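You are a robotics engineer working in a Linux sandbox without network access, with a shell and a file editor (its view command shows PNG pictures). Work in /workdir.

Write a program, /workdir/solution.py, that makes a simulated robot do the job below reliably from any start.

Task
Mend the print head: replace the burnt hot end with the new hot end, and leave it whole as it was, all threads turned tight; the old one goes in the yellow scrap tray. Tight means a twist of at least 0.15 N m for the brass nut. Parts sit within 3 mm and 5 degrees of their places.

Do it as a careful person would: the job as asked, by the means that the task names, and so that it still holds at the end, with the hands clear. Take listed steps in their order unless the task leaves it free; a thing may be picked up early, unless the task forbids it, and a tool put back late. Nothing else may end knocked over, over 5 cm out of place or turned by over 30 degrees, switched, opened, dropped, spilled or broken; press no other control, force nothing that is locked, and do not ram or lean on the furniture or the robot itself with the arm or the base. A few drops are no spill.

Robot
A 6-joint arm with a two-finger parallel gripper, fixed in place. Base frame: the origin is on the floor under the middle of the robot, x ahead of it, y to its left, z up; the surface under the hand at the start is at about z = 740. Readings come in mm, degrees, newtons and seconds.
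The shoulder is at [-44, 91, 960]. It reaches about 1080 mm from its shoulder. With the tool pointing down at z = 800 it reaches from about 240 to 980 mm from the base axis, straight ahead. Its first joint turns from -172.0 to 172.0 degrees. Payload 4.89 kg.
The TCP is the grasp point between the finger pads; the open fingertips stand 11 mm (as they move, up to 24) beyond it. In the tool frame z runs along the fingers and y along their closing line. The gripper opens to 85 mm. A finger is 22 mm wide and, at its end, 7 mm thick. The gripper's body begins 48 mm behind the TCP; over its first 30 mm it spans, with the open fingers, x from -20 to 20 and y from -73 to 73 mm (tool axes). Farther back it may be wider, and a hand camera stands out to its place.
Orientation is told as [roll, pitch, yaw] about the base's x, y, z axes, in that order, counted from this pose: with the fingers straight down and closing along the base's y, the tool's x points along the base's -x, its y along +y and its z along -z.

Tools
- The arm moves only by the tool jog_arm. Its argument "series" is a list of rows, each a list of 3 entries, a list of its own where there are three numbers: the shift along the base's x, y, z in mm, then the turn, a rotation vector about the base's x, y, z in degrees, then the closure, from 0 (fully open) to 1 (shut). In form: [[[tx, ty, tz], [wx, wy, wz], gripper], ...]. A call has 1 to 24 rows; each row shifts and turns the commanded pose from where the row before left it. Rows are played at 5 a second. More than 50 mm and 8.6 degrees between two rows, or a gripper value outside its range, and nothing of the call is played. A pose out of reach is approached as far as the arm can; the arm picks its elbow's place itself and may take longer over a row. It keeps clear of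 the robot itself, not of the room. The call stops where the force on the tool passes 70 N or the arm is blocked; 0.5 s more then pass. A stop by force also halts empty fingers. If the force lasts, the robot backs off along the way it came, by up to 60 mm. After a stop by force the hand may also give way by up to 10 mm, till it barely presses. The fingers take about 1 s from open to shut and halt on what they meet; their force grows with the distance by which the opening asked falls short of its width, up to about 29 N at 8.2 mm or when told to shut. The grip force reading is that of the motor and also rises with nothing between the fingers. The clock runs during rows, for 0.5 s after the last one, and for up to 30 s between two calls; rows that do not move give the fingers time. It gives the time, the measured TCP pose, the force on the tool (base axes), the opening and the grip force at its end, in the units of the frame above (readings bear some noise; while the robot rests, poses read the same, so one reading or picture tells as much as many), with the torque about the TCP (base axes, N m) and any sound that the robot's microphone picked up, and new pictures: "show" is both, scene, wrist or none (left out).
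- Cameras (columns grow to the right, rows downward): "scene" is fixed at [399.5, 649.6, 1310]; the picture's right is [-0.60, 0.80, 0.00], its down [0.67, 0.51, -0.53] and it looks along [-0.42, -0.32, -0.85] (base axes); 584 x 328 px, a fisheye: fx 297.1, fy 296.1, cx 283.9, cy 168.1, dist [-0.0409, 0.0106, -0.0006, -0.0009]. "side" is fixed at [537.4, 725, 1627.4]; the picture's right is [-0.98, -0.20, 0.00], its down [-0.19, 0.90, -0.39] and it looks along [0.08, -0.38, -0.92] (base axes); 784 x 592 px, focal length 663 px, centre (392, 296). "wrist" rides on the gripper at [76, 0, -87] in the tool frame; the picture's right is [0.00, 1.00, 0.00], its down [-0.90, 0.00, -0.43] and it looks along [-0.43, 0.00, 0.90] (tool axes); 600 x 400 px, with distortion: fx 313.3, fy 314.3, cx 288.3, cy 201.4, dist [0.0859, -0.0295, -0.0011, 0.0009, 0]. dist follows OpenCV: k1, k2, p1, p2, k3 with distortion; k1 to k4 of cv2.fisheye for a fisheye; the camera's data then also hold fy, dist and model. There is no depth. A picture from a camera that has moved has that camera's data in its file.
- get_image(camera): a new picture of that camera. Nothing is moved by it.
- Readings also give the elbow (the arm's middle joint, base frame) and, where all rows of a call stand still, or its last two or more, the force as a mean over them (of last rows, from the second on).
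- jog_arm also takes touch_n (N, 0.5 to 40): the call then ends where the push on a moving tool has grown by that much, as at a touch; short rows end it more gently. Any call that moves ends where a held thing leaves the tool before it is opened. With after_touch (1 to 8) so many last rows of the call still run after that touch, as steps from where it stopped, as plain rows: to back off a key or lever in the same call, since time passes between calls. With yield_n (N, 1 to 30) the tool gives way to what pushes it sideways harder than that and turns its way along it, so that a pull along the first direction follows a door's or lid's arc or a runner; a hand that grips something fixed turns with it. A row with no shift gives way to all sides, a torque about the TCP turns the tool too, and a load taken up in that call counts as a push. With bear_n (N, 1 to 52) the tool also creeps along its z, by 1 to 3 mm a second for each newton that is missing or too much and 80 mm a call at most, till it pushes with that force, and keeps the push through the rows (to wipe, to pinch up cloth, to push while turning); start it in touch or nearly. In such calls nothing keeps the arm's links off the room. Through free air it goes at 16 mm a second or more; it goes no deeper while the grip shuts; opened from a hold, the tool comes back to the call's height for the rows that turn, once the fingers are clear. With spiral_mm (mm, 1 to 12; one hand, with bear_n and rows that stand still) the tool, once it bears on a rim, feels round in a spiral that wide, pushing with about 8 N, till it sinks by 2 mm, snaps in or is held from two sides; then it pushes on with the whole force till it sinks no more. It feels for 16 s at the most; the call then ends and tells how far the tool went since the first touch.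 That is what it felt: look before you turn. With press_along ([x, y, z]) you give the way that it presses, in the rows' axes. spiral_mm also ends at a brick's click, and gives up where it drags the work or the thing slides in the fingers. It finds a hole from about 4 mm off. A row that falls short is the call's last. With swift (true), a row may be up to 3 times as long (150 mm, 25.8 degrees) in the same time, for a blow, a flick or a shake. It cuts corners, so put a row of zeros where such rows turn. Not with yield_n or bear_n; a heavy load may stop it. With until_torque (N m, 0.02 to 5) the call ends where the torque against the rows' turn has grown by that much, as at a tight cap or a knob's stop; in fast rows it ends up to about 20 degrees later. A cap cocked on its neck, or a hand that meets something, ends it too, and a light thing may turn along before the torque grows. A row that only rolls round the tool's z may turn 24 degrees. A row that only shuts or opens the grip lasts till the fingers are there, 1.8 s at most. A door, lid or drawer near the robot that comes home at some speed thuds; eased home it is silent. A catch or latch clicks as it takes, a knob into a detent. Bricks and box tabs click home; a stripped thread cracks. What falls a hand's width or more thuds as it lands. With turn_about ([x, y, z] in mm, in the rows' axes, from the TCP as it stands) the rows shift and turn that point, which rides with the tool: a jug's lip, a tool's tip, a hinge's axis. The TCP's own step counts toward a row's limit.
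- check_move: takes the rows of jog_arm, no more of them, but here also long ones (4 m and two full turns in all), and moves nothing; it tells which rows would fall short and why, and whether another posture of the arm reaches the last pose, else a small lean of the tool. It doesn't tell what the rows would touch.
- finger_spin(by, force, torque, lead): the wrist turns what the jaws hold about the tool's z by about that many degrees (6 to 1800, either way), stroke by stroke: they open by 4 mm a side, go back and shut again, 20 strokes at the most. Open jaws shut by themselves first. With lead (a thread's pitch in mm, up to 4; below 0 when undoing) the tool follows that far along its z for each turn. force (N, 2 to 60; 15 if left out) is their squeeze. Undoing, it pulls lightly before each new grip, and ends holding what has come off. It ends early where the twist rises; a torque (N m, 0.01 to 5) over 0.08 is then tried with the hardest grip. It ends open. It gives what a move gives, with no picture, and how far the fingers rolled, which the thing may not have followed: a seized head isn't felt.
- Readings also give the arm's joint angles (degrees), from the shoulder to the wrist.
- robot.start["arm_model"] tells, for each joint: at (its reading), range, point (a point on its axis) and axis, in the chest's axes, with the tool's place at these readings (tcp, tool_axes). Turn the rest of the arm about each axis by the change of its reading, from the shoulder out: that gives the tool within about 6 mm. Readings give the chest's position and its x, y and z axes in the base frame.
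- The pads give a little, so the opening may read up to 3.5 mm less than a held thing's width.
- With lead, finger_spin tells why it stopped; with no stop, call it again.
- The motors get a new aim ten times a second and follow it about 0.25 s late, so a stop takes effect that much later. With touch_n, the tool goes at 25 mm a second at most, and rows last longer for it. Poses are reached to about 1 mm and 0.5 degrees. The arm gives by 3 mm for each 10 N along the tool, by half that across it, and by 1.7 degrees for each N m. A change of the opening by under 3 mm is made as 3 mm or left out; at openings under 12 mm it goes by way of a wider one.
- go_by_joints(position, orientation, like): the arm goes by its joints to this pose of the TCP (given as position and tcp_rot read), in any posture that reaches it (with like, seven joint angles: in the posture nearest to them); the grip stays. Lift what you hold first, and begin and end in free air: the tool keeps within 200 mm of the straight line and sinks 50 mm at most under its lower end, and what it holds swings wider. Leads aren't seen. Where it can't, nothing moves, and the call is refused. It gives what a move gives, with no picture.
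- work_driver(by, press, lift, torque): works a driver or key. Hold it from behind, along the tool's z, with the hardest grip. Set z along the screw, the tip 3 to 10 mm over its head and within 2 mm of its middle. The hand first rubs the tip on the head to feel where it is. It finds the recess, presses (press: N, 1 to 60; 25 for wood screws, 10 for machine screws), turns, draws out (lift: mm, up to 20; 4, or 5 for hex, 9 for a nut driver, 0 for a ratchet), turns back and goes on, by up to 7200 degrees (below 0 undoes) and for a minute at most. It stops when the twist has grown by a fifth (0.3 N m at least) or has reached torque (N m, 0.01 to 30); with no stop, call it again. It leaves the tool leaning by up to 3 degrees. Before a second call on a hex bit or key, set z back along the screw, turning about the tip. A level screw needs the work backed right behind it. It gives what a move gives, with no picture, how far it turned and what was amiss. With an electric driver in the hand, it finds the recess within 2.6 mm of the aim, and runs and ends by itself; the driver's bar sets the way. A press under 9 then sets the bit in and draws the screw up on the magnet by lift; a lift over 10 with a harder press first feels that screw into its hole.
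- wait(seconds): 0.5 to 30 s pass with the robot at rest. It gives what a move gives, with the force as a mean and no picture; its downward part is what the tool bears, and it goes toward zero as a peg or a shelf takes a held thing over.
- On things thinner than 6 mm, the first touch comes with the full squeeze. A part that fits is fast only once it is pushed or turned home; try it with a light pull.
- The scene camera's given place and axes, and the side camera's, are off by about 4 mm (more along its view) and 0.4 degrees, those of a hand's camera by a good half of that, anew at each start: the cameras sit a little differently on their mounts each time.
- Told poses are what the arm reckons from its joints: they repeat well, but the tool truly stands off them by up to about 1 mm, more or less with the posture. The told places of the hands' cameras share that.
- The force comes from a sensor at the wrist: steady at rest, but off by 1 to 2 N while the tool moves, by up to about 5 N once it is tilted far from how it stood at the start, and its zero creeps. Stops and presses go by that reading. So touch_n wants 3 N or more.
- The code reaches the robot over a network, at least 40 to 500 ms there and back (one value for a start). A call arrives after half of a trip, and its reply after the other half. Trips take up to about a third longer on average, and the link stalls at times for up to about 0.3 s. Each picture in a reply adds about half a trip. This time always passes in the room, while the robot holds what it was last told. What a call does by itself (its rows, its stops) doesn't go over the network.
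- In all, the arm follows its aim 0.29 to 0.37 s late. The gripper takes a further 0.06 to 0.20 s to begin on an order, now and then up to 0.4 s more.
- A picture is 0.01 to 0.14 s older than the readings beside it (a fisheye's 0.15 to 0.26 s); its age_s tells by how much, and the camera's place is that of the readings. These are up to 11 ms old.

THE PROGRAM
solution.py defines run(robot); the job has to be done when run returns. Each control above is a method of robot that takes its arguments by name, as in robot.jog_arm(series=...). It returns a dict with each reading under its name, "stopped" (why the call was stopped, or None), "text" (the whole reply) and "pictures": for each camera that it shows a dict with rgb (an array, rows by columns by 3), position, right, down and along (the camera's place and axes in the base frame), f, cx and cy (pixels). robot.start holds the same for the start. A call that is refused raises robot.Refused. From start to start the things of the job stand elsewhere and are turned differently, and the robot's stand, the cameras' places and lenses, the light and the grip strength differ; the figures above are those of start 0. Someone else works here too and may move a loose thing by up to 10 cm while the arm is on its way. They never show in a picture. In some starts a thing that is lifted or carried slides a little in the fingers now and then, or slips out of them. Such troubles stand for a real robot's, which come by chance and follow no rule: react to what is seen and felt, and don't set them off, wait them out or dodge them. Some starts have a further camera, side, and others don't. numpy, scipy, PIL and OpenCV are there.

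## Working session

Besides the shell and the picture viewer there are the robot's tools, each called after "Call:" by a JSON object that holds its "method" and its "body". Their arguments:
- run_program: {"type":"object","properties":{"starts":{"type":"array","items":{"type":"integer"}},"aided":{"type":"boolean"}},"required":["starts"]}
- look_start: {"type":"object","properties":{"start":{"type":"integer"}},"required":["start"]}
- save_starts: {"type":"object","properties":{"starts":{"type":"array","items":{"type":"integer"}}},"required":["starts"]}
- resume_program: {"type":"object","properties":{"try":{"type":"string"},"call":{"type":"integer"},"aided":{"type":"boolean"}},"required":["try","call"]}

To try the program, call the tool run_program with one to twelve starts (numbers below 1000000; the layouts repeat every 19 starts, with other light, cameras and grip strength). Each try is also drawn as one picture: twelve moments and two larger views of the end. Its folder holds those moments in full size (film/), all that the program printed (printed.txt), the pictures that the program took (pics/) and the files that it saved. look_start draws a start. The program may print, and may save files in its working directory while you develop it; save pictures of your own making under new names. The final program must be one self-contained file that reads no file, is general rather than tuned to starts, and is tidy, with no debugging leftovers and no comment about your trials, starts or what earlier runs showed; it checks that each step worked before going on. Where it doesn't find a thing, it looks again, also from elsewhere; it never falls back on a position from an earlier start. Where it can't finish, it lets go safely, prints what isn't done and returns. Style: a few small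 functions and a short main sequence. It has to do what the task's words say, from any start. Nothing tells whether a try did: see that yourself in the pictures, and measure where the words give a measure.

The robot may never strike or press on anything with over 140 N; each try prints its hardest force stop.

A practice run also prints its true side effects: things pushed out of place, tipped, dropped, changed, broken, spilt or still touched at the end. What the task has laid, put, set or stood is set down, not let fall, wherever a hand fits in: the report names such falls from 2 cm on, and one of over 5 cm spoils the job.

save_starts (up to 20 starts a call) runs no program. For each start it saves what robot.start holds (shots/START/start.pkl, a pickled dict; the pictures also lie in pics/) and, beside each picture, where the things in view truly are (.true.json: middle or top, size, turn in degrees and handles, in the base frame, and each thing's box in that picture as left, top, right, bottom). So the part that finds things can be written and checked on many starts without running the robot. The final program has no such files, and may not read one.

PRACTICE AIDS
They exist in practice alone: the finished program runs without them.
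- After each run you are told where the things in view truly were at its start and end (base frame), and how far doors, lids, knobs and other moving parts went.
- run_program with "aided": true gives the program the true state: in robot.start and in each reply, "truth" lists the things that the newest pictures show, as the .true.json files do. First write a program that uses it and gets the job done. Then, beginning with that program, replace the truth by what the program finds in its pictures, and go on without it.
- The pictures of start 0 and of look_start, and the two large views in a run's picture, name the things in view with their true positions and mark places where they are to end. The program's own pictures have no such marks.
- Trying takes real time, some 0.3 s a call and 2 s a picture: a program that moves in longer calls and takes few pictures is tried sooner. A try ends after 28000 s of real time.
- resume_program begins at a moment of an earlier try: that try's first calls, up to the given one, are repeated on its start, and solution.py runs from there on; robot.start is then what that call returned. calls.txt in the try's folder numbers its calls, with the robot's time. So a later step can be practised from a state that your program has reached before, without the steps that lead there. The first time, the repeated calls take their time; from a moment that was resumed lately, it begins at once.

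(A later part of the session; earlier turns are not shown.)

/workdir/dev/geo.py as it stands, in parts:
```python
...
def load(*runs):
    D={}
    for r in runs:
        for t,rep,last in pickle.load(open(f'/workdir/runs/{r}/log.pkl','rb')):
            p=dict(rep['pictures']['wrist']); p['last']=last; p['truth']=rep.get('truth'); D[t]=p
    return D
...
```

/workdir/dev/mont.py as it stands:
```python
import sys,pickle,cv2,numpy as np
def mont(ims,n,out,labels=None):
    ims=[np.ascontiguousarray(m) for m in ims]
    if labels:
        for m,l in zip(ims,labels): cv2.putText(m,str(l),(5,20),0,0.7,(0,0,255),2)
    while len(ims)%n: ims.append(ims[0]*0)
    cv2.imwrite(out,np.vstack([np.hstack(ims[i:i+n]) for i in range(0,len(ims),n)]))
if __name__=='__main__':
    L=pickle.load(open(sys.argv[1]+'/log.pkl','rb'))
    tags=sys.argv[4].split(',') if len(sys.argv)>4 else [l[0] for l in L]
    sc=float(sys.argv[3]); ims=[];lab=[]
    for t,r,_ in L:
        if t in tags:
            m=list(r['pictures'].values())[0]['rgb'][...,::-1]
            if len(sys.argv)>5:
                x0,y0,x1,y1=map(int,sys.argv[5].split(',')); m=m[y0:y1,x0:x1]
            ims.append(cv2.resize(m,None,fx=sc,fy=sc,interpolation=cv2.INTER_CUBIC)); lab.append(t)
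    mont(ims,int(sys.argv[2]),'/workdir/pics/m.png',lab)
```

Call:
{"method": "run_program", "body": {"starts": [20,21,22,23,24,25,26,27,28,29,30,31], "aided": true}}

```text
start 20: the program ran to its end; ended at 29 s after 19 calls; force stops 0; side effects: none; picture: runs/007_start20/film.png
truly, at the start (base frame, mm): spare print head middle [533.0, 478.0, 780.0], turned 152.0 degrees; new hot end middle [670.0, 374.0, 755.0], turned 134.0 degrees; fan shroud middle [539.0, 488.0, 795.0], turned 152.0 degrees; brass nut middle [501.0, 509.0, 819.0], turned 152.0 degrees; burnt hot end middle [540.0, 492.0, 787.0], turned 152.0 degrees; yellow scrap tray top [395.0, 664.0, 744.0], turned 118.0 degrees; leaflet middle [333.0, 310.0, 873.0], turned 138.0 degrees; spares tray middle [676.0, 379.0, 746.0], turned 134.0 degrees
truly, at the end (base frame, mm): spare print head middle [533.0, 478.0, 780.0], turned 152.0 degrees; new hot end middle [670.0, 374.0, 755.0], turned 134.0 degrees; fan shroud middle [539.0, 488.0, 795.0], turned 152.0 degrees; brass nut middle [501.0, 509.0, 819.0], turned 152.0 degrees; burnt hot end middle [540.0, 492.0, 787.0], turned 152.0 degrees; yellow scrap tray top [395.0, 664.0, 744.0], turned 118.0 degrees; yellow scrap tray middle [395.0, 664.0, 752.0], turned 118.0 degrees; yellow t-shirt middle [195.0, 835.0, 771.0], its own corners (two of the hem, then the upper outer ends) [[152.0, 831.0, 742.0], [201.0, 864.0, 741.0], [234.0, 919.0, 741.0], [187.0, 775.0, 741.0]], the middle of its top edge [246.0, 863.0, 762.0], 20% lying open; leaflet middle [333.0, 310.0, 873.0], turned 138.0 degrees; spares tray middle [676.0, 379.0, 746.0], turned 134.0 degrees
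go t 1.7 p [538.3, 154.5, 1150.0] rot [0.2, -0.1, 0.1] F [-0.2, 0.3, -0.1] T [-0.04, -0.04, 0.0] w 85.1 ff 0.1 stop None
go t 4.0 p [508.0, 355.4, 1150.2] rot [-0.3, 0.5, 34.9] F [-0.3, 0.0, -0.1] T [0.0, -0.06, 0.0] w 85.1 ff 0.0 stop None
go t 6.0 p [538.8, 488.4, 1099.7] rot [0.1, 0.0, 62.1] F [-0.1, -0.1, 0.4] T [0.02, -0.04, 0.01] w 85.1 ff 0.1 stop None
go t 7.4 p [539.5, 487.5, 1000.2] rot [0.2, -0.1, 61.9] F [-0.4, -0.1, 0.5] T [0.01, -0.06, 0.0] w 85.1 ff 0.0 stop None
go t 10.9 p [540.0, 488.0, 868.9] rot [-0.2, 0.0, -27.8] F [0.0, 0.1, 0.4] T [-0.01, -0.02, 0.02] w 85.1 ff 0.0 stop None
go t 14.5 p [538.2, 487.6, 860.7] rot [0.3, -0.3, 61.9] F [0.1, -0.1, 0.3] T [0.0, 0.01, 0.01] w 85.1 ff 0.0 stop None
go t 18.2 p [539.5, 487.8, 870.3] rot [0.0, 0.0, 151.9] F [-0.1, 0.5, -0.3] T [-0.09, -0.03, -0.01] w 85.1 ff 0.0 stop None
go t 22.1 p [670.0, 374.3, 899.2] rot [0.0, 0.1, 44.0] F [-0.1, 0.0, -0.5] T [-0.02, -0.02, -0.01] w 85.1 ff 0.1 stop None
go t 23.9 p [670.0, 374.0, 815.1] rot [-0.1, 0.2, 44.1] F [-0.4, 0.3, -0.2] T [-0.05, -0.07, 0.01] w 85.1 ff 0.1 stop None
go t 25.8 p [669.6, 373.8, 901.1] rot [-0.1, 0.1, 44.1] F [0.2, 0.5, -0.8] T [-0.08, 0.01, -0.01] w 85.1 ff 0.0 stop None
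go t 28.8 p [394.8, 664.4, 899.5] rot [0.0, -0.3, 27.9] F [0.0, 0.1, 0.2] T [-0.03, -0.02, 0.01] w 85.1 ff 0.0 stop None

start 21: the program ran to its end; ended at 38 s after 19 calls; force stops 0; side effects: none; picture: runs/007_start21/film.png
truly, at the start (base frame, mm): spare print head middle [584.0, 551.0, 780.0], turned 175.0 degrees; new hot end middle [734.0, 400.0, 755.0], turned 130.0 degrees; fan shroud middle [585.0, 563.0, 795.0], turned 175.0 degrees; brass nut middle [542.0, 567.0, 819.0], turned 175.0 degrees; burnt hot end middle [586.0, 567.0, 787.0], turned 175.0 degrees; yellow scrap tray top [432.0, 703.0, 744.0], turned 144.0 degrees; yellow t-shirt middle [231.0, 870.0, 771.0], its own corners (two of the hem, then the upper outer ends) [[188.0, 866.0, 742.0], [236.0, 900.0, 741.0], [269.0, 954.0, 741.0], [223.0, 810.0, 741.0]], the middle of its top edge [282.0, 898.0, 762.0], 20% lying open; leaflet middle [393.0, 329.0, 873.0], turned 133.0 degrees; yellow scrap tray middle [432.0, 703.0, 752.0], turned 144.0 degrees
truly, at the end (base frame, mm): spare print head middle [584.0, 551.0, 780.0], turned 175.0 degrees; new hot end middle [734.0, 400.0, 755.0], turned 130.0 degrees; fan shroud middle [585.0, 563.0, 795.0], turned 175.0 degrees; brass nut middle [542.0, 567.0, 819.0], turned 175.0 degrees; burnt hot end middle [586.0, 567.0, 787.0], turned 175.0 degrees; yellow scrap tray top [432.0, 703.0, 744.0], turned 144.0 degrees; yellow scrap tray middle [432.0, 703.0, 752.0], turned 144.0 degrees; yellow t-shirt middle [231.0, 870.0, 771.0], its own corners (two of the hem, then the upper outer ends) [[188.0, 866.0, 742.0], [236.0, 900.0, 741.0], [269.0, 954.0, 741.0], [223.0, 810.0, 741.0]], the middle of its top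 edge [282.0, 898.0, 762.0], 20% lying open; leaflet middle [393.0, 329.0, 873.0], turned 133.0 degrees
go t 1.7 p [101.9, 575.1, 1150.3] rot [0.0, 0.0, 0.0] F [0.6, 0.8, 0.3] T [-0.12, 0.08, 0.02] w 85.1 ff 0.0 stop None
go t 6.0 p [507.1, 355.9, 1150.4] rot [0.0, -0.1, 34.8] F [0.2, 1.1, 0.3] T [-0.17, 0.02, 0.04] w 85.1 ff 0.0 stop None
go t 9.0 p [584.2, 563.3, 1098.9] rot [0.0, 0.1, 85.3] F [0.7, 0.5, -0.1] T [-0.09, 0.06, 0.0] w 85.1 ff 0.1 stop None
go t 11.6 p [586.3, 562.2, 1000.7] rot [-0.1, 0.0, 85.2] F [-0.4, 0.6, 0.5] T [-0.11, -0.05, 0.03] w 85.1 ff 0.1 stop None
go t 15.6 p [585.8, 563.7, 869.3] rot [0.0, 0.2, -5.3] F [0.5, 0.5, 0.9] T [-0.08, 0.05, 0.02] w 85.1 ff 0.0 stop None
go t 19.8 p [584.7, 563.0, 860.3] rot [0.4, 0.1, 84.8] F [0.1, 1.1, 0.9] T [-0.19, 0.01, 0.03] w 85.1 ff 0.2 stop None
go t 23.8 p [584.4, 563.2, 869.9] rot [-0.2, -0.1, 175.3] F [0.5, 0.6, 0.0] T [-0.09, 0.06, 0.02] w 85.1 ff 0.0 stop None
go t 28.8 p [733.5, 399.4, 900.7] rot [0.0, -0.4, 39.9] F [0.5, 1.5, -0.4] T [-0.25, 0.06, 0.01] w 85.1 ff 0.0 stop None
go t 31.0 p [734.6, 400.1, 814.7] rot [0.0, 0.3, 40.1] F [1.1, 0.1, 0.3] T [-0.04, 0.14, 0.01] w 85.1 ff 0.2 stop None
go t 33.3 p [733.7, 400.5, 899.9] rot [0.0, 0.2, 40.1] F [0.2, 1.0, -0.7] T [-0.17, 0.02, 0.01] w 85.1 ff 0.0 stop None
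go t 37.5 p [432.6, 702.7, 899.7] rot [0.1, 0.2, 54.0] F [1.1, 0.3, -0.6] T [-0.05, 0.15, 0.02] w 85.1 ff 0.0 stop None

start 22: the program ran to its end; ended at 26 s after 19 calls; force stops 0; side effects: none; picture: runs/007_start22/film.png
truly, at the start (base frame, mm): spare print head middle [615.0, 417.0, 780.0], turned 112.0 degrees; new hot end middle [780.0, 335.0, 755.0], turned 139.0 degrees; fan shroud middle [626.0, 422.0, 795.0], turned 112.0 degrees; brass nut middle [610.0, 461.0, 819.0], turned 112.0 degrees; burnt hot end middle [630.0, 423.0, 787.0], turned 112.0 degrees; yellow scrap tray top [492.0, 603.0, 744.0], turned 137.0 degrees; leaflet middle [417.0, 280.0, 873.0], turned 135.0 degrees
truly, at the end (base frame, mm): spare print head middle [615.0, 417.0, 780.0], turned 112.0 degrees; new hot end middle [780.0, 335.0, 755.0], turned 139.0 degrees; fan shroud middle [626.0, 422.0, 795.0], turned 112.0 degrees; brass nut middle [610.0, 461.0, 819.0], turned 112.0 degrees; burnt hot end middle [630.0, 423.0, 787.0], turned 112.0 degrees; yellow scrap tray top [492.0, 603.0, 744.0], turned 137.0 degrees; yellow scrap tray middle [492.0, 603.0, 752.0], turned 137.0 degrees; yellow t-shirt middle [302.0, 800.0, 771.0], its own corners (two of the hem, then the upper outer ends) [[258.0, 795.0, 742.0], [307.0, 829.0, 741.0], [340.0, 883.0, 741.0], [294.0, 740.0, 741.0]], the middle of its top edge [352.0, 828.0, 762.0], 20% lying open; leaflet middle [417.0, 280.0, 873.0], turned 135.0 degrees; spares tray middle [785.0, 341.0, 746.0], turned 139.0 degrees
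go t 1.3 p [177.2, 405.9, 1150.5] rot [0.0, 0.0, 0.0] F [-0.3, 0.2, -1.0] T [-0.03, -0.05, -0.01] w 85.2 ff 0.0 stop None
go t 3.8 p [508.6, 355.1, 1149.6] rot [-0.1, 0.0, 34.9] F [-0.7, 0.4, -0.1] T [-0.08, -0.09, 0.01] w 85.2 ff 0.1 stop None
go t 5.6 p [624.9, 422.6, 1100.0] rot [0.1, 0.1, 22.2] F [-0.2, 0.0, 0.6] T [0.02, -0.04, 0.0] w 85.2 ff 0.0 stop None
go t 6.9 p [626.1, 421.7, 1000.1] rot [0.1, -0.3, 21.8] F [0.0, 0.2, 0.5] T [-0.03, 0.02, -0.01] w 85.2 ff 0.0 stop None
go t 10.2 p [625.9, 421.7, 870.3] rot [-0.1, 0.2, -67.8] F [-0.5, 0.4, 0.1] T [-0.06, -0.06, 0.0] w 85.2 ff 0.0 stop None
go t 13.6 p [626.2, 421.9, 859.0] rot [0.0, 0.3, 21.9] F [-0.1, 0.0, 1.1] T [0.0, -0.01, -0.01] w 85.2 ff 0.0 stop None
go t 16.9 p [625.8, 422.0, 870.0] rot [-0.4, -0.2, 111.9] F [0.1, -0.1, -0.8] T [0.03, 0.01, 0.0] w 85.2 ff 0.0 stop None
go t 19.5 p [780.2, 334.1, 900.9] rot [0.4, -0.1, 48.9] F [-0.2, -0.1, 0.0] T [-0.01, -0.04, 0.0] w 85.2 ff 0.1 stop None
go t 21.0 p [780.5, 335.2, 814.4] rot [-0.3, -0.1, 49.0] F [0.0, 0.3, 0.0] T [-0.06, 0.0, 0.01] w 85.2 ff 0.0 stop None
go t 22.6 p [779.4, 335.0, 899.7] rot [-0.3, -0.1, 49.1] F [-0.4, -0.1, -0.6] T [0.01, -0.07, -0.02] w 85.2 ff 0.0 stop None
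go t 25.4 p [492.3, 603.8, 900.2] rot [0.3, 0.2, 47.0] F [-0.1, -0.5, 0.0] T [0.08, -0.02, -0.01] w 85.2 ff 0.1 stop None

start 23: the program ran to its end; ended at 28 s after 19 calls; force stops 0; side effects: none; picture: runs/007_start23/film.png
truly, at the start (base frame, mm): spare print head middle [660.0, 444.0, 780.0], turned 141.0 degrees; new hot end middle [799.0, 340.0, 755.0], turned 129.0 degrees; fan shroud middle [668.0, 453.0, 795.0], turned 141.0 degrees; brass nut middle [634.0, 480.0, 819.0], turned 141.0 degrees; burnt hot end middle [670.0, 456.0, 787.0], turned 141.0 degrees; yellow scrap tray top [503.0, 619.0, 744.0], turned 163.0 degrees; leaflet middle [422.0, 274.0, 873.0], turned 131.0 degrees; yellow scrap tray middle [503.0, 619.0, 752.0], turned 163.0 degrees
truly, at the end (base frame, mm): spare print head middle [660.0, 444.0, 780.0], turned 141.0 degrees; new hot end middle [799.0, 340.0, 755.0], turned 129.0 degrees; fan shroud middle [668.0, 453.0, 795.0], turned 141.0 degrees; brass nut middle [634.0, 480.0, 819.0], turned 141.0 degrees; burnt hot end middle [670.0, 456.0, 787.0], turned 141.0 degrees; yellow scrap tray top [503.0, 619.0, 744.0], turned 163.0 degrees; yellow scrap tray middle [503.0, 619.0, 752.0], turned 163.0 degrees; yellow t-shirt middle [301.0, 800.0, 771.0], its own corners (two of the hem, then the upper outer ends) [[258.0, 796.0, 742.0], [307.0, 829.0, 741.0], [340.0, 883.0, 741.0], [294.0, 740.0, 741.0]], the middle of its top edge [352.0, 828.0, 762.0], 20% lying open; leaflet middle [422.0, 274.0, 873.0], turned 131.0 degrees; spares tray middle [805.0, 345.0, 746.0], turned 129.0 degrees
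go t 1.4 p [301.5, 397.3, 1149.9] rot [0.0, -0.1, 0.1] F [0.2, -1.1, -1.0] T [0.16, 0.02, -0.01] w 85.1 ff 0.0 stop None
go t 3.4 p [508.0, 355.5, 1149.7] rot [0.1, 0.2, 34.9] F [0.5, -0.4, -0.7] T [0.05, 0.08, 0.0] w 85.1 ff 0.1 stop None
go t 5.5 p [668.1, 453.6, 1099.8] rot [0.0, 0.0, 51.1] F [0.5, 0.6, -1.0] T [-0.05, 0.06, 0.02] w 85.1 ff 0.1 stop None
go t 6.9 p [668.2, 452.9, 1001.2] rot [0.0, -0.2, 51.1] F [0.7, -0.6, -0.3] T [0.09, 0.1, -0.01] w 85.1 ff 0.1 stop None
go t 10.3 p [668.1, 453.0, 870.2] rot [-0.3, 0.2, -39.0] F [0.4, -1.1, -0.4] T [0.16, 0.04, -0.02] w 85.1 ff 0.0 stop None
go t 13.7 p [668.2, 452.9, 858.8] rot [0.2, 0.2, 50.9] F [-0.1, -0.2, 0.0] T [0.06, -0.02, 0.0] w 85.1 ff 0.1 stop None
go t 17.1 p [668.2, 452.9, 870.1] rot [0.2, -0.4, 140.8] F [0.5, -0.3, -1.2] T [0.04, 0.08, -0.01] w 85.1 ff 0.0 stop None
go t 20.8 p [799.1, 339.5, 899.4] rot [-0.3, 0.3, 39.2] F [0.8, -0.3, -0.8] T [0.03, 0.12, -0.01] w 85.1 ff 0.1 stop None
go t 22.4 p [799.2, 340.3, 815.8] rot [0.1, 0.0, 39.2] F [0.3, -0.6, 0.2] T [0.09, 0.04, 0.0] w 85.1 ff 0.1 stop None
go t 24.1 p [799.2, 340.2, 900.4] rot [0.1, -0.1, 39.2] F [0.3, -0.3, -0.3] T [0.03, 0.02, -0.02] w 85.1 ff 0.1 stop None
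go t 27.3 p [502.8, 618.2, 899.7] rot [-0.1, -0.1, 72.7] F [-0.1, -0.8, -0.9] T [0.14, -0.03, -0.04] w 85.1 ff 0.1 stop None

start 24: the program ran to its end; ended at 28 s after 19 calls; force stops 0; side effects: none; picture: runs/007_start24/film.png
truly, at the start (base frame, mm): spare print head middle [627.0, 552.0, 780.0], turned 171.0 degrees; new hot end middle [695.0, 329.0, 755.0], turned 150.0 degrees; fan shroud middle [629.0, 564.0, 795.0], turned 171.0 degrees; brass nut middle [587.0, 571.0, 819.0], turned 171.0 degrees; burnt hot end middle [630.0, 568.0, 787.0], turned 171.0 degrees; yellow scrap tray top [427.0, 607.0, 744.0], turned 131.0 degrees; yellow t-shirt middle [231.0, 800.0, 771.0], its own corners (two of the hem, then the upper outer ends) [[188.0, 795.0, 742.0], [236.0, 829.0, 741.0], [269.0, 883.0, 741.0], [223.0, 740.0, 741.0]], the middle of its top edge [282.0, 828.0, 762.0], 20% lying open; yellow scrap tray middle [427.0, 607.0, 752.0], turned 131.0 degrees; leaflet middle [368.0, 282.0, 873.0], turned 136.0 degrees
truly, at the end (base frame, mm): spare print head middle [627.0, 552.0, 780.0], turned 171.0 degrees; new hot end middle [695.0, 329.0, 755.0], turned 150.0 degrees; fan shroud middle [629.0, 564.0, 795.0], turned 171.0 degrees; brass nut middle [587.0, 571.0, 819.0], turned 171.0 degrees; burnt hot end middle [630.0, 568.0, 787.0], turned 171.0 degrees; yellow scrap tray top [427.0, 607.0, 744.0], turned 131.0 degrees; yellow scrap tray middle [427.0, 607.0, 752.0], turned 131.0 degrees; yellow t-shirt middle [231.0, 800.0, 771.0], its own corners (two of the hem, then the upper outer ends) [[188.0, 795.0, 742.0], [236.0, 829.0, 741.0], [269.0, 883.0, 741.0], [223.0, 740.0, 741.0]], the middle of its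 top edge [282.0, 828.0, 762.0], 20% lying open; leaflet middle [368.0, 282.0, 873.0], turned 136.0 degrees; spares tray middle [700.0, 336.0, 746.0], turned 150.0 degrees
go t 1.5 p [106.5, 585.9, 1149.8] rot [0.1, 0.0, 0.1] F [0.1, 0.2, 0.0] T [-0.02, 0.02, -0.02] w 85.3 ff 0.1 stop None
go t 4.8 p [508.1, 355.6, 1150.4] rot [-0.1, 0.2, 35.0] F [-0.3, 0.7, 0.0] T [-0.1, -0.03, 0.0] w 85.3 ff 0.0 stop None
go t 7.1 p [628.9, 564.6, 1099.2] rot [0.3, -0.1, 81.1] F [-0.4, -0.1, -0.1] T [0.03, -0.07, 0.0] w 85.3 ff 0.0 stop None
go t 8.4 p [629.1, 563.7, 1000.3] rot [-0.2, -0.3, 81.0] F [-0.4, -0.1, 0.2] T [0.01, -0.05, 0.01] w 85.3 ff 0.1 stop None
go t 11.7 p [629.1, 563.8, 869.5] rot [0.0, 0.4, -9.3] F [-0.2, 0.4, 0.3] T [-0.05, -0.03, 0.0] w 85.3 ff 0.0 stop None
go t 15.0 p [628.9, 563.4, 859.7] rot [0.0, 0.1, 81.2] F [-0.2, -0.2, 0.6] T [0.05, -0.02, 0.02] w 85.3 ff 0.0 stop None
go t 18.3 p [629.3, 564.8, 870.9] rot [0.0, -0.2, 171.0] F [0.0, 0.2, -0.2] T [-0.02, 0.0, -0.01] w 85.3 ff 0.1 stop None
go t 21.9 p [694.8, 329.8, 900.3] rot [0.0, 0.0, 59.8] F [-0.5, -0.2, -0.1] T [0.02, -0.07, 0.0] w 85.3 ff 0.0 stop None
go t 23.4 p [694.9, 328.9, 814.6] rot [0.0, 0.0, 59.9] F [0.0, 0.0, 0.0] T [0.02, -0.02, -0.01] w 85.3 ff 0.1 stop None
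go t 24.9 p [694.7, 328.9, 900.5] rot [-0.1, -0.1, 59.9] F [0.0, 0.6, -0.2] T [-0.08, -0.01, -0.02] w 85.3 ff 0.1 stop None
go t 27.6 p [426.6, 606.3, 899.6] rot [-0.2, -0.1, 41.2] F [-0.4, -0.3, -0.3] T [0.07, -0.08, -0.01] w 85.3 ff 0.1 stop None

start 25: the program ran to its end; ended at 30 s after 19 calls; force stops 0; side effects: none; picture: runs/007_start25/film.png
truly, at the start (base frame, mm): spare print head middle [636.0, 499.0, 780.0], turned 134.0 degrees; new hot end middle [747.0, 307.0, 755.0], turned 137.0 degrees; fan shroud middle [644.0, 508.0, 795.0], turned 134.0 degrees; brass nut middle [615.0, 539.0, 819.0], turned 134.0 degrees; burnt hot end middle [647.0, 510.0, 787.0], turned 134.0 degrees; yellow scrap tray top [473.0, 588.0, 744.0], turned 154.0 degrees; yellow t-shirt middle [266.0, 764.0, 771.0], its own corners (two of the hem, then the upper outer ends) [[223.0, 760.0, 742.0], [272.0, 794.0, 741.0], [305.0, 848.0, 741.0], [259.0, 704.0, 741.0]], the middle of its top edge [317.0, 792.0, 762.0], 20% lying open; leaflet middle [407.0, 210.0, 873.0], turned 135.0 degrees; yellow scrap tray middle [473.0, 588.0, 752.0], turned 154.0 degrees
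truly, at the end (base frame, mm): spare print head middle [636.0, 499.0, 780.0], turned 134.0 degrees; new hot end middle [747.0, 307.0, 755.0], turned 137.0 degrees; fan shroud middle [644.0, 508.0, 795.0], turned 134.0 degrees; brass nut middle [615.0, 539.0, 819.0], turned 134.0 degrees; burnt hot end middle [647.0, 510.0, 787.0], turned 134.0 degrees; yellow scrap tray top [473.0, 588.0, 744.0], turned 154.0 degrees; yellow scrap tray middle [473.0, 588.0, 752.0], turned 154.0 degrees; yellow t-shirt middle [266.0, 764.0, 771.0], its own corners (two of the hem, then the upper outer ends) [[223.0, 760.0, 742.0], [272.0, 794.0, 741.0], [305.0, 848.0, 741.0], [259.0, 704.0, 741.0]], the middle of its top edge [317.0, 792.0, 762.0], 20% lying open; leaflet middle [407.0, 210.0, 873.0], turned 135.0 degrees; spares tray middle [752.0, 313.0, 746.0], turned 137.0 degrees
go t 1.7 p [182.0, 488.2, 1150.2] rot [0.1, 0.0, 0.0] F [-0.7, -1.3, -0.6] T [0.19, -0.1, -0.01] w 85.1 ff 0.0 stop None
go t 4.4 p [508.1, 355.9, 1150.1] rot [-0.1, 0.0, 35.0] F [0.2, 0.0, 0.2] T [-0.02, 0.02, 0.0] w 85.1 ff 0.0 stop None
go t 6.8 p [643.3, 508.6, 1099.7] rot [-0.2, 0.3, 44.1] F [-0.1, -0.4, -0.9] T [0.07, -0.04, 0.0] w 85.1 ff 0.0 stop None
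go t 8.4 p [643.8, 507.5, 1000.6] rot [0.1, -0.3, 44.0] F [0.3, 0.0, -0.6] T [0.0, 0.03, -0.01] w 85.1 ff 0.1 stop None
go t 12.1 p [643.8, 508.0, 869.7] rot [-0.1, -0.1, -46.1] F [-0.4, -0.1, -0.3] T [0.02, -0.05, 0.0] w 85.1 ff 0.1 stop None
go t 15.8 p [643.7, 507.9, 860.0] rot [0.1, 0.2, 44.0] F [0.4, -0.9, -0.6] T [0.13, 0.06, 0.01] w 85.1 ff 0.0 stop None
go t 19.7 p [643.7, 508.0, 870.1] rot [0.1, 0.2, 133.9] F [0.7, -1.2, 0.0] T [0.18, 0.1, -0.01] w 85.1 ff 0.0 stop None
go t 23.2 p [747.5, 306.6, 899.1] rot [0.2, -0.4, 47.3] F [-0.4, 0.2, -1.1] T [-0.05, -0.04, 0.01] w 85.1 ff 0.0 stop None
go t 25.1 p [746.8, 307.1, 815.7] rot [0.0, 0.1, 46.9] F [-0.3, -0.5, -0.1] T [0.08, -0.04, 0.0] w 85.1 ff 0.1 stop None
go t 27.0 p [747.2, 306.7, 899.9] rot [0.0, 0.1, 46.9] F [-0.5, 0.6, -0.2] T [-0.09, -0.06, -0.03] w 85.1 ff 0.0 stop None
go t 29.9 p [472.5, 587.9, 899.8] rot [-0.3, 0.1, 63.8] F [0.3, -0.9, 0.2] T [0.14, 0.05, 0.0] w 85.1 ff 0.2 stop None

start 26: the program ran to its end; ended at 27 s after 19 calls; force stops 0; side effects: none; picture: runs/007_start26/film.png
truly, at the start (base frame, mm): spare print head middle [446.0, 483.0, 780.0], turned 114.0 degrees; new hot end middle [610.0, 379.0, 755.0], turned 114.0 degrees; fan shroud middle [457.0, 488.0, 795.0], turned 114.0 degrees; brass nut middle [439.0, 527.0, 819.0], turned 114.0 degrees; burnt hot end middle [460.0, 490.0, 787.0], turned 114.0 degrees; yellow scrap tray top [355.0, 654.0, 744.0], turned 137.0 degrees; spares tray middle [618.0, 383.0, 746.0], turned 114.0 degrees; leaflet middle [267.0, 297.0, 873.0], turned 131.0 degrees
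truly, at the end (base frame, mm): spare print head middle [446.0, 483.0, 780.0], turned 114.0 degrees; new hot end middle [610.0, 379.0, 755.0], turned 114.0 degrees; fan shroud middle [457.0, 488.0, 795.0], turned 114.0 degrees; brass nut middle [439.0, 527.0, 819.0], turned 114.0 degrees; burnt hot end middle [460.0, 490.0, 787.0], turned 114.0 degrees; yellow scrap tray top [355.0, 654.0, 744.0], turned 137.0 degrees; yellow scrap tray middle [355.0, 654.0, 752.0], turned 137.0 degrees; yellow t-shirt middle [125.0, 835.0, 771.0], its own corners (two of the hem, then the upper outer ends) [[82.0, 831.0, 742.0], [130.0, 864.0, 741.0], [163.0, 918.0, 741.0], [117.0, 775.0, 741.0]], the middle of its top edge [176.0, 863.0, 762.0], 20% lying open; leaflet middle [267.0, 297.0, 873.0], turned 131.0 degrees; spares tray middle [618.0, 383.0, 746.0], turned 114.0 degrees
go t 1.2 p [555.5, 216.0, 1150.0] rot [0.0, -0.2, 0.0] F [0.0, 0.5, 0.6] T [-0.06, -0.01, -0.03] w 85.0 ff 0.1 stop None
go t 3.0 p [507.6, 355.5, 1149.9] rot [-0.2, 0.3, 35.1] F [0.0, 0.4, 0.0] T [-0.05, -0.01, -0.01] w 85.0 ff 0.0 stop None
go t 4.9 p [457.3, 487.8, 1100.0] rot [0.3, -0.2, 23.8] F [0.2, 0.9, 0.0] T [-0.07, 0.03, -0.03] w 85.0 ff 0.0 stop None
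go t 6.5 p [456.9, 488.0, 1000.2] rot [0.1, 0.1, 24.2] F [0.0, 0.7, 0.4] T [-0.05, 0.01, 0.01] w 85.0 ff 0.1 stop None
go t 10.0 p [457.2, 487.9, 869.1] rot [-0.2, -0.2, -66.0] F [0.4, -0.2, 0.6] T [0.02, 0.06, 0.01] w 85.0 ff 0.0 stop None
go t 13.5 p [456.8, 487.9, 859.4] rot [-0.2, 0.0, 23.9] F [0.9, 0.7, 0.6] T [-0.09, 0.12, 0.0] w 85.0 ff 0.2 stop None
go t 17.0 p [457.0, 488.1, 870.3] rot [0.2, 0.0, 114.0] F [1.0, 0.2, 0.4] T [-0.03, 0.13, -0.03] w 85.0 ff 0.0 stop None
go t 20.5 p [610.8, 378.2, 900.2] rot [-0.1, 0.0, 24.1] F [0.0, 0.7, -0.6] T [-0.1, -0.01, 0.01] w 85.0 ff 0.1 stop None
go t 22.2 p [609.2, 380.1, 814.9] rot [0.0, 0.1, 24.1] F [0.2, 1.4, 0.5] T [-0.18, 0.02, -0.02] w 85.0 ff 0.0 stop None
go t 23.9 p [610.3, 378.8, 900.6] rot [0.0, 0.0, 24.1] F [0.4, 0.8, -0.2] T [-0.09, 0.06, -0.03] w 85.0 ff 0.1 stop None
go t 26.7 p [355.5, 653.6, 899.6] rot [-0.2, 0.1, 47.0] F [0.3, 0.2, -0.1] T [0.0, 0.0, -0.03] w 85.0 ff 0.2 stop None

start 27: the program ran to its end; ended at 27 s after 19 calls; force stops 0; side effects: none; picture: runs/007_start27/film.png
truly, at the start (base frame, mm): spare print head middle [629.0, 388.0, 780.0], turned 172.0 degrees; new hot end middle [825.0, 308.0, 755.0], turned 157.0 degrees; fan shroud middle [631.0, 400.0, 795.0], turned 172.0 degrees; brass nut middle [588.0, 405.0, 819.0], turned 172.0 degrees; burnt hot end middle [632.0, 403.0, 787.0], turned 172.0 degrees; yellow scrap tray top [534.0, 560.0, 744.0], turned 124.0 degrees; leaflet middle [477.0, 237.0, 873.0], turned 135.0 degrees
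truly, at the end (base frame, mm): spare print head middle [629.0, 388.0, 780.0], turned 172.0 degrees; new hot end middle [825.0, 308.0, 755.0], turned 157.0 degrees; fan shroud middle [631.0, 400.0, 795.0], turned 172.0 degrees; brass nut middle [588.0, 405.0, 819.0], turned 172.0 degrees; burnt hot end middle [632.0, 403.0, 787.0], turned 172.0 degrees; yellow scrap tray top [534.0, 560.0, 744.0], turned 124.0 degrees; yellow scrap tray middle [534.0, 560.0, 752.0], turned 124.0 degrees; yellow t-shirt middle [337.0, 764.0, 771.0], its own corners (two of the hem, then the upper outer ends) [[293.0, 760.0, 742.0], [342.0, 794.0, 741.0], [375.0, 848.0, 741.0], [329.0, 705.0, 741.0]], the middle of its top edge [388.0, 793.0, 762.0], 20% lying open; leaflet middle [477.0, 237.0, 873.0], turned 135.0 degrees; spares tray middle [828.0, 316.0, 746.0], turned 157.0 degrees
go t 1.4 p [549.1, -112.9, 1150.8] rot [-0.1, -0.1, 0.0] F [0.1, -0.2, 0.1] T [0.04, 0.02, 0.0] w 85.2 ff 0.1 stop None
go t 4.6 p [508.3, 355.5, 1149.1] rot [-0.1, 0.0, 35.0] F [0.3, -0.3, 0.3] T [0.05, 0.04, 0.01] w 85.2 ff 0.1 stop None
go t 6.7 p [630.7, 399.2, 1099.3] rot [0.2, 0.2, 82.2] F [0.5, 0.0, 0.3] T [0.0, 0.06, 0.03] w 85.2 ff 0.0 stop None
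go t 8.0 p [630.9, 400.3, 1000.2] rot [0.0, -0.1, 81.6] F [0.4, 0.0, 0.6] T [0.01, 0.04, 0.02] w 85.2 ff 0.0 stop None
go t 11.2 p [631.2, 400.5, 870.2] rot [0.0, 0.3, -7.6] F [-0.1, -0.3, 0.9] T [0.05, -0.03, 0.02] w 85.2 ff 0.1 stop None
go t 14.5 p [630.7, 400.4, 858.6] rot [-0.1, -0.5, 81.8] F [-0.2, 0.2, 0.7] T [-0.02, -0.02, 0.01] w 85.2 ff 0.1 stop None
go t 17.7 p [630.9, 400.4, 869.8] rot [-0.1, 0.2, 172.1] F [0.4, 0.0, -0.2] T [0.01, 0.07, 0.0] w 85.2 ff 0.1 stop None
go t 21.3 p [825.8, 307.3, 900.8] rot [0.3, -0.2, 66.9] F [-0.3, 0.1, -0.1] T [-0.01, -0.04, 0.01] w 85.2 ff 0.1 stop None
go t 22.8 p [824.6, 308.5, 814.4] rot [0.0, 0.2, 67.0] F [0.1, 0.5, 0.2] T [-0.07, 0.03, 0.03] w 85.2 ff 0.0 stop None
go t 24.2 p [825.1, 307.5, 900.4] rot [-0.1, 0.2, 67.0] F [0.0, 0.5, -0.1] T [-0.06, -0.01, 0.0] w 85.2 ff 0.1 stop None
go t 26.9 p [533.8, 559.7, 900.1] rot [0.0, -0.2, 34.2] F [0.8, 0.0, 0.4] T [0.02, 0.11, 0.0] w 85.2 ff 0.2 stop None

start 28: the program ran to its end; ended at 33 s after 19 calls; force stops 0; side effects: none; picture: runs/007_start28/film.png
truly, at the start (base frame, mm): spare print head middle [639.0, 518.0, 780.0], turned 91.0 degrees; new hot end middle [693.0, 319.0, 755.0], turned 129.0 degrees; fan shroud middle [651.0, 519.0, 795.0], turned 91.0 degrees; brass nut middle [650.0, 562.0, 819.0], turned 91.0 degrees; burnt hot end middle [654.0, 519.0, 787.0], turned 91.0 degrees; yellow scrap tray top [436.0, 626.0, 744.0], turned 130.0 degrees; leaflet middle [395.0, 264.0, 873.0], turned 132.0 degrees
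truly, at the end (base frame, mm): spare print head middle [639.0, 518.0, 780.0], turned 91.0 degrees; new hot end middle [693.0, 319.0, 755.0], turned 129.0 degrees; fan shroud middle [651.0, 519.0, 795.0], turned 91.0 degrees; brass nut middle [650.0, 562.0, 819.0], turned 91.0 degrees; burnt hot end middle [654.0, 519.0, 787.0], turned 91.0 degrees; yellow scrap tray top [436.0, 626.0, 744.0], turned 130.0 degrees; yellow scrap tray middle [436.0, 626.0, 752.0], turned 130.0 degrees; yellow t-shirt middle [231.0, 800.0, 771.0], its own corners (two of the hem, then the upper outer ends) [[188.0, 795.0, 742.0], [236.0, 829.0, 741.0], [269.0, 883.0, 741.0], [223.0, 740.0, 741.0]], the middle of its top edge [282.0, 828.0, 762.0], 20% lying open; leaflet middle [395.0, 264.0, 873.0], turned 132.0 degrees; spares tray middle [700.0, 324.0, 746.0], turned 129.0 degrees
go t 1.3 p [395.1, 317.1, 1149.4] rot [0.0, -0.1, 0.0] F [0.3, -0.6, -0.1] T [0.08, 0.03, -0.02] w 85.2 ff 0.1 stop None
go t 3.3 p [508.1, 355.9, 1149.9] rot [-0.1, 0.1, 35.1] F [0.1, 0.1, 0.7] T [-0.06, 0.01, 0.0] w 85.2 ff 0.0 stop None
go t 6.4 p [650.7, 519.0, 1099.6] rot [-0.1, -0.2, 0.8] F [-0.1, -0.5, 0.8] T [0.06, 0.01, -0.01] w 85.2 ff 0.1 stop None
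go t 8.0 p [651.4, 519.2, 1001.2] rot [0.4, 0.2, 0.9] F [0.0, -0.4, 1.3] T [0.05, 0.0, 0.0] w 85.2 ff 0.1 stop None
go t 12.2 p [651.3, 519.0, 870.3] rot [-0.5, 0.1, -88.8] F [0.3, -0.5, 1.1] T [0.04, 0.07, -0.01] w 85.2 ff 0.0 stop None
go t 16.4 p [651.8, 519.2, 859.7] rot [0.3, 0.1, 1.0] F [0.2, -0.3, 0.9] T [0.03, 0.04, -0.01] w 85.2 ff 0.0 stop None
go t 20.5 p [650.7, 518.7, 870.0] rot [0.1, -0.1, 91.0] F [-0.5, 0.5, 0.9] T [-0.1, -0.05, 0.0] w 85.2 ff 0.1 stop None
go t 23.7 p [692.1, 319.4, 900.5] rot [0.2, -0.2, 39.1] F [0.6, 0.0, 0.5] T [0.01, 0.1, -0.02] w 85.2 ff 0.0 stop None
go t 26.1 p [693.0, 319.0, 815.0] rot [-0.4, 0.1, 38.7] F [0.3, -0.4, 1.0] T [0.07, 0.06, -0.01] w 85.2 ff 0.1 stop None
go t 28.5 p [693.1, 319.0, 898.8] rot [-0.4, 0.1, 38.7] F [-0.4, -0.3, 0.3] T [0.04, -0.04, -0.02] w 85.2 ff 0.1 stop None
go t 31.9 p [435.0, 626.0, 900.6] rot [0.1, 0.1, 40.1] F [1.0, -0.1, 1.3] T [-0.02, 0.12, 0.02] w 85.2 ff 0.1 stop None

start 29: the program ran to its end; ended at 27 s after 19 calls; force stops 0; side effects: none; picture: runs/007_start29/film.png
truly, at the start (base frame, mm): spare print head middle [650.0, 415.0, 780.0], turned 166.0 degrees; new hot end middle [787.0, 272.0, 755.0], turned 125.0 degrees; fan shroud middle [653.0, 427.0, 795.0], turned 166.0 degrees; brass nut middle [612.0, 437.0, 819.0], turned 166.0 degrees; burnt hot end middle [654.0, 430.0, 787.0], turned 166.0 degrees; yellow scrap tray top [498.0, 547.0, 744.0], turned 170.0 degrees; leaflet middle [471.0, 199.0, 873.0], turned 137.0 degrees; yellow scrap tray middle [498.0, 547.0, 752.0], turned 170.0 degrees; spares tray middle [794.0, 277.0, 746.0], turned 125.0 degrees
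truly, at the end (base frame, mm): spare print head middle [650.0, 415.0, 780.0], turned 166.0 degrees; new hot end middle [787.0, 272.0, 755.0], turned 125.0 degrees; fan shroud middle [653.0, 427.0, 795.0], turned 166.0 degrees; brass nut middle [612.0, 437.0, 819.0], turned 166.0 degrees; burnt hot end middle [654.0, 430.0, 787.0], turned 166.0 degrees; yellow scrap tray top [498.0, 547.0, 744.0], turned 170.0 degrees; yellow scrap tray middle [498.0, 547.0, 752.0], turned 170.0 degrees; yellow t-shirt middle [301.0, 729.0, 771.0], its own corners (two of the hem, then the upper outer ends) [[258.0, 725.0, 742.0], [307.0, 758.0, 741.0], [340.0, 812.0, 741.0], [294.0, 669.0, 741.0]], the middle of its top edge [352.0, 757.0, 762.0], 20% lying open; leaflet middle [471.0, 199.0, 873.0], turned 137.0 degrees; spares tray middle [794.0, 277.0, 746.0], turned 125.0 degrees
go t 1.4 p [464.8, 336.4, 1150.6] rot [0.1, -0.1, 0.1] F [0.0, 0.0, -0.3] T [-0.01, -0.02, 0.0] w 85.1 ff 0.1 stop None
go t 3.1 p [508.5, 355.2, 1149.6] rot [0.0, 0.3, 35.0] F [0.5, 0.0, 0.0] T [-0.03, 0.06, 0.01] w 85.1 ff 0.1 stop None
go t 5.3 p [652.3, 427.1, 1099.6] rot [-0.3, -0.2, 75.9] F [0.0, -0.2, 0.2] T [-0.01, -0.01, 0.03] w 85.1 ff 0.1 stop None
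go t 6.7 p [652.5, 427.4, 999.2] rot [0.0, 0.1, 75.9] F [0.6, -0.2, -0.1] T [0.02, 0.1, 0.02] w 85.1 ff 0.1 stop None
go t 9.9 p [653.2, 427.8, 869.8] rot [0.0, -0.1, -13.8] F [-0.1, 0.3, 0.4] T [-0.04, -0.02, 0.03] w 85.1 ff 0.1 stop None
go t 13.2 p [653.0, 426.7, 860.9] rot [0.1, -0.1, 76.1] F [0.1, 0.1, 0.5] T [-0.03, 0.01, 0.02] w 85.1 ff 0.1 stop None
go t 16.5 p [652.9, 426.7, 870.4] rot [0.2, 0.0, 165.8] F [0.2, 0.0, -0.1] T [0.0, 0.03, 0.0] w 85.1 ff 0.1 stop None
go t 20.7 p [787.2, 271.3, 899.4] rot [0.2, -0.1, 35.1] F [0.1, 0.3, 0.1] T [-0.06, 0.02, 0.02] w 85.1 ff 0.1 stop None
go t 22.2 p [786.9, 271.4, 814.5] rot [-0.3, 0.1, 35.2] F [-0.1, -0.3, 0.4] T [0.03, 0.0, -0.01] w 85.1 ff 0.0 stop None
go t 23.7 p [787.1, 272.8, 900.9] rot [-0.4, -0.1, 35.2] F [-0.1, 0.0, -0.2] T [-0.03, 0.01, 0.01] w 85.1 ff 0.1 stop None
go t 26.4 p [497.5, 546.7, 899.6] rot [0.1, 0.2, 79.8] F [0.6, 0.0, 0.0] T [-0.02, 0.09, 0.0] w 85.1 ff 0.1 stop None

start 30: the program ran to its end; ended at 26 s after 19 calls; force stops 0; side effects: none; picture: runs/007_start30/film.png
truly, at the start (base frame, mm): spare print head middle [692.0, 630.0, 780.0], turned 136.0 degrees; new hot end middle [722.0, 421.0, 755.0], turned 142.0 degrees; fan shroud middle [701.0, 639.0, 795.0], turned 136.0 degrees; brass nut middle [670.0, 669.0, 819.0], turned 136.0 degrees; burnt hot end middle [703.0, 642.0, 787.0], turned 136.0 degrees; yellow scrap tray top [491.0, 724.0, 744.0], turned 122.0 degrees; leaflet middle [417.0, 372.0, 873.0], turned 139.0 degrees
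truly, at the end (base frame, mm): spare print head middle [692.0, 630.0, 780.0], turned 136.0 degrees; new hot end middle [722.0, 421.0, 755.0], turned 142.0 degrees; fan shroud middle [701.0, 639.0, 795.0], turned 136.0 degrees; brass nut middle [670.0, 669.0, 819.0], turned 136.0 degrees; burnt hot end middle [703.0, 642.0, 787.0], turned 136.0 degrees; yellow scrap tray top [491.0, 724.0, 744.0], turned 122.0 degrees; yellow scrap tray middle [491.0, 724.0, 752.0], turned 122.0 degrees; yellow t-shirt middle [266.0, 906.0, 771.0], its own corners (two of the hem, then the upper outer ends) [[223.0, 902.0, 742.0], [272.0, 935.0, 741.0], [305.0, 989.0, 741.0], [259.0, 846.0, 741.0]], the middle of its top edge [317.0, 934.0, 762.0], 20% lying open; leaflet middle [417.0, 372.0, 873.0], turned 139.0 degrees; spares tray middle [727.0, 428.0, 746.0], turned 142.0 degrees
go t 1.1 p [168.4, 558.3, 1149.8] rot [0.0, 0.0, 0.0] F [0.1, -0.1, 0.1] T [0.02, 0.03, 0.01] w 85.2 ff 0.1 stop None
go t 4.0 p [507.9, 355.6, 1149.8] rot [0.0, 0.0, 35.1] F [0.0, 0.6, -0.1] T [-0.08, 0.0, 0.01] w 85.2 ff 0.0 stop None
go t 6.7 p [657.3, 574.9, 1110.5] rot [0.2, -0.3, 43.4] F [-0.6, 0.1, 0.8] T [-0.01, -0.07, 0.01] w 85.2 ff 0.1 stop None
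go t 7.6 p [663.5, 584.2, 1091.1] rot [-0.2, -0.6, 43.9] F [0.1, 0.4, 0.0] T [-0.05, 0.03, 0.02] w 85.2 ff 0.1 stop None
go t 10.6 p [700.6, 639.3, 870.0] rot [0.2, 0.0, -43.9] F [-0.6, 0.7, -0.4] T [-0.1, -0.06, 0.02] w 85.2 ff 0.0 stop None
go t 13.8 p [700.6, 639.9, 860.2] rot [-0.1, 0.3, 46.2] F [0.2, 0.3, -0.2] T [-0.04, 0.04, 0.02] w 85.2 ff 0.1 stop None
go t 16.9 p [700.5, 639.0, 869.7] rot [0.0, -0.2, 135.7] F [0.0, 0.2, 0.3] T [-0.02, 0.01, 0.02] w 85.2 ff 0.1 stop None
go t 19.9 p [722.4, 420.8, 901.4] rot [-0.1, -0.1, 52.1] F [0.0, 0.5, 0.2] T [-0.08, 0.03, 0.0] w 85.2 ff 0.1 stop None
go t 21.3 p [722.4, 420.9, 815.2] rot [-0.1, -0.1, 52.1] F [0.3, 0.1, 0.5] T [0.0, 0.07, 0.04] w 85.2 ff 0.0 stop None
go t 22.7 p [721.9, 420.9, 899.1] rot [0.3, 0.1, 52.1] F [0.2, 0.4, -0.1] T [-0.04, 0.05, -0.01] w 85.2 ff 0.1 stop None
go t 25.5 p [490.7, 724.5, 900.7] rot [-0.1, -0.2, 31.8] F [0.2, -0.4, -0.4] T [0.07, 0.03, 0.01] w 85.2 ff 0.1 stop None

start 31: the program ran to its end; ended at 29 s after 19 calls; force stops 0; side effects: none; picture: runs/007_start31/film.png
truly, at the start (base frame, mm): spare print head middle [543.0, 443.0, 780.0], turned 103.0 degrees; new hot end middle [697.0, 321.0, 755.0], turned 135.0 degrees; fan shroud middle [555.0, 446.0, 795.0], turned 103.0 degrees; brass nut middle [545.0, 488.0, 819.0], turned 103.0 degrees; burnt hot end middle [558.0, 447.0, 787.0], turned 103.0 degrees; yellow scrap tray top [417.0, 589.0, 744.0], turned 135.0 degrees; spares tray middle [703.0, 326.0, 746.0], turned 135.0 degrees; leaflet middle [364.0, 301.0, 873.0], turned 138.0 degrees
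truly, at the end (base frame, mm): spare print head middle [543.0, 443.0, 780.0], turned 103.0 degrees; new hot end middle [697.0, 321.0, 755.0], turned 135.0 degrees; fan shroud middle [555.0, 446.0, 795.0], turned 103.0 degrees; brass nut middle [545.0, 488.0, 819.0], turned 103.0 degrees; burnt hot end middle [558.0, 447.0, 787.0], turned 103.0 degrees; yellow scrap tray top [417.0, 589.0, 744.0], turned 135.0 degrees; yellow scrap tray middle [417.0, 589.0, 752.0], turned 135.0 degrees; leaflet middle [364.0, 301.0, 873.0], turned 138.0 degrees; yellow t-shirt middle [231.0, 800.0, 771.0], its own corners (two of the hem, then the upper outer ends) [[188.0, 795.0, 742.0], [236.0, 829.0, 741.0], [269.0, 883.0, 741.0], [223.0, 740.0, 741.0]], the middle of its top edge [282.0, 828.0, 762.0], 20% lying open; spares tray middle [703.0, 326.0, 746.0], turned 135.0 degrees
go t 1.6 p [612.9, 145.7, 1150.2] rot [0.0, 0.0, -0.1] F [0.1, -0.1, -0.3] T [0.01, 0.02, -0.01] w 85.1 ff 0.0 stop None
go t 4.5 p [507.8, 355.2, 1150.0] rot [0.2, -0.2, 35.0] F [0.1, -0.3, 0.2] T [0.05, 0.0, 0.0] w 85.1 ff 0.1 stop None
go t 6.3 p [555.2, 446.8, 1099.8] rot [-0.2, 0.4, 12.9] F [0.3, -0.1, 0.9] T [0.02, 0.0, 0.01] w 85.1 ff 0.1 stop None
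go t 7.7 p [554.7, 445.4, 1000.2] rot [-0.2, -0.1, 12.9] F [-0.2, -0.4, 0.2] T [0.06, -0.04, 0.01] w 85.1 ff 0.0 stop None
go t 11.3 p [555.2, 445.9, 869.6] rot [0.2, 0.0, -76.7] F [-0.2, 0.1, 0.7] T [-0.01, -0.03, 0.02] w 85.1 ff 0.0 stop None
go t 15.7 p [555.1, 447.1, 859.1] rot [0.1, -0.1, 12.8] F [-0.3, -0.4, 0.3] T [0.06, -0.05, 0.01] w 85.1 ff 0.2 stop None
go t 19.3 p [554.5, 446.0, 870.3] rot [-0.1, -0.1, 103.2] F [-0.5, -0.1, -0.3] T [0.02, -0.09, -0.01] w 85.1 ff 0.0 stop None
go t 22.0 p [696.9, 320.6, 900.4] rot [0.1, 0.0, 44.9] F [-0.6, 0.3, 0.4] T [-0.06, -0.08, 0.0] w 85.1 ff 0.0 stop None
go t 23.8 p [696.9, 320.8, 813.9] rot [0.1, 0.1, 45.0] F [-0.2, -0.4, 0.4] T [0.05, -0.02, 0.01] w 85.1 ff 0.1 stop None
go t 25.5 p [696.8, 321.3, 901.1] rot [0.0, 0.0, 45.0] F [-0.3, -0.1, -0.1] T [0.0, -0.04, -0.01] w 85.1 ff 0.0 stop None
go t 28.4 p [416.6, 589.5, 899.1] rot [-0.1, 0.1, 45.0] F [-0.2, 0.3, 0.1] T [-0.02, -0.02, -0.01] w 85.1 ff 0.0 stop None
```

```bash
cd /workdir; python3 -c "
import sys; sys.path.insert(0,'dev')
from geo import *
ims=[]
for s in range(20,32):
    D=load(f'007_start{s}')
    print(s,D['survey']['f'],D['survey']['cx'],D['survey']['dist'],D['survey']['age_s'],[np.median(D[t]['rgb'].reshape(-1,3),0).tolist() for t in ('survey','over','head0','new900')])
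    for t in ('survey','head0','new815'):
        ims.append(cv2.resize(D[t]['rgb'][...,::-1],None,fx=.5,fy=.5,interpolation=cv2.INTER_AREA))
mont(ims,6,'pics/m.png')
"
```

```text
20 313.3 288.3 [ 0.0859 -0.0295 -0.0011  0.0009  0.    ] 0.083 [[137.0, 125.0, 99.0], [135.0, 122.0, 96.0], [116.0, 104.0, 79.0], [139.0, 127.0, 100.0]]
21 313.3 288.3 [ 0.0859 -0.0295 -0.0011  0.0009  0.    ] 0.03 [[156.0, 125.0, 90.0], [155.0, 122.0, 89.0], [150.0, 116.0, 83.0], [162.0, 130.0, 92.0]]
22 313.3 288.3 [ 0.0859 -0.0295 -0.0011  0.0009  0.    ] 0.033 [[177.0, 152.0, 118.0], [189.0, 161.0, 123.0], [166.0, 141.0, 107.0], [185.0, 159.0, 124.0]]
23 313.3 288.3 [ 0.0859 -0.0295 -0.0011  0.0009  0.    ] 0.098 [[168.0, 134.0, 96.0], [186.0, 149.0, 105.0], [156.0, 123.0, 87.0], [201.0, 162.0, 114.0]]
24 313.3 288.3 [ 0.0859 -0.0295 -0.0011  0.0009  0.    ] 0.048 [[199.0, 165.0, 125.0], [216.0, 177.0, 132.0], [177.0, 145.0, 107.0], [200.0, 169.0, 129.0]]
25 313.3 288.3 [ 0.0859 -0.0295 -0.0011  0.0009  0.    ] 0.043 [[145.0, 119.0, 80.0], [167.0, 135.0, 89.0], [148.0, 118.0, 73.0], [171.0, 139.0, 93.0]]
26 313.3 288.3 [ 0.0859 -0.0295 -0.0011  0.0009  0.    ] 0.044 [[149.0, 120.0, 85.0], [150.0, 121.0, 82.0], [128.0, 101.0, 69.0], [166.0, 137.0, 95.0]]
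27 313.3 288.3 [ 0.0859 -0.0295 -0.0011  0.0009  0.    ] 0.028 [[146.0, 120.0, 92.0], [149.0, 123.0, 92.0], [115.0, 95.0, 71.0], [161.0, 133.0, 98.0]]
28 313.3 288.3 [ 0.0859 -0.0295 -0.0011  0.0009  0.    ] 0.039 [[170.0, 149.0, 111.0], [146.0, 128.0, 97.0], [136.0, 118.0, 91.0], [163.0, 149.0, 117.0]]
29 313.3 288.3 [ 0.0859 -0.0295 -0.0011  0.0009  0.    ] 0.023 [[144.0, 115.0, 85.0], [161.0, 129.0, 93.0], [154.0, 122.0, 85.0], [185.0, 159.0, 125.0]]
30 313.3 288.3 [ 0.0859 -0.0295 -0.0011  0.0009  0.    ] 0.023 [[174.0, 144.0, 108.0], [159.0, 131.0, 97.0], [153.0, 124.0, 92.0], [165.0, 136.0, 101.0]]
31 313.3 288.3 [ 0.0859 -0.0295 -0.0011  0.0009  0.    ] 0.103 [[176.0, 155.0, 124.0], [190.0, 167.0, 134.0], [134.0, 114.0, 87.0], [191.0, 168.0, 132.0]]
```

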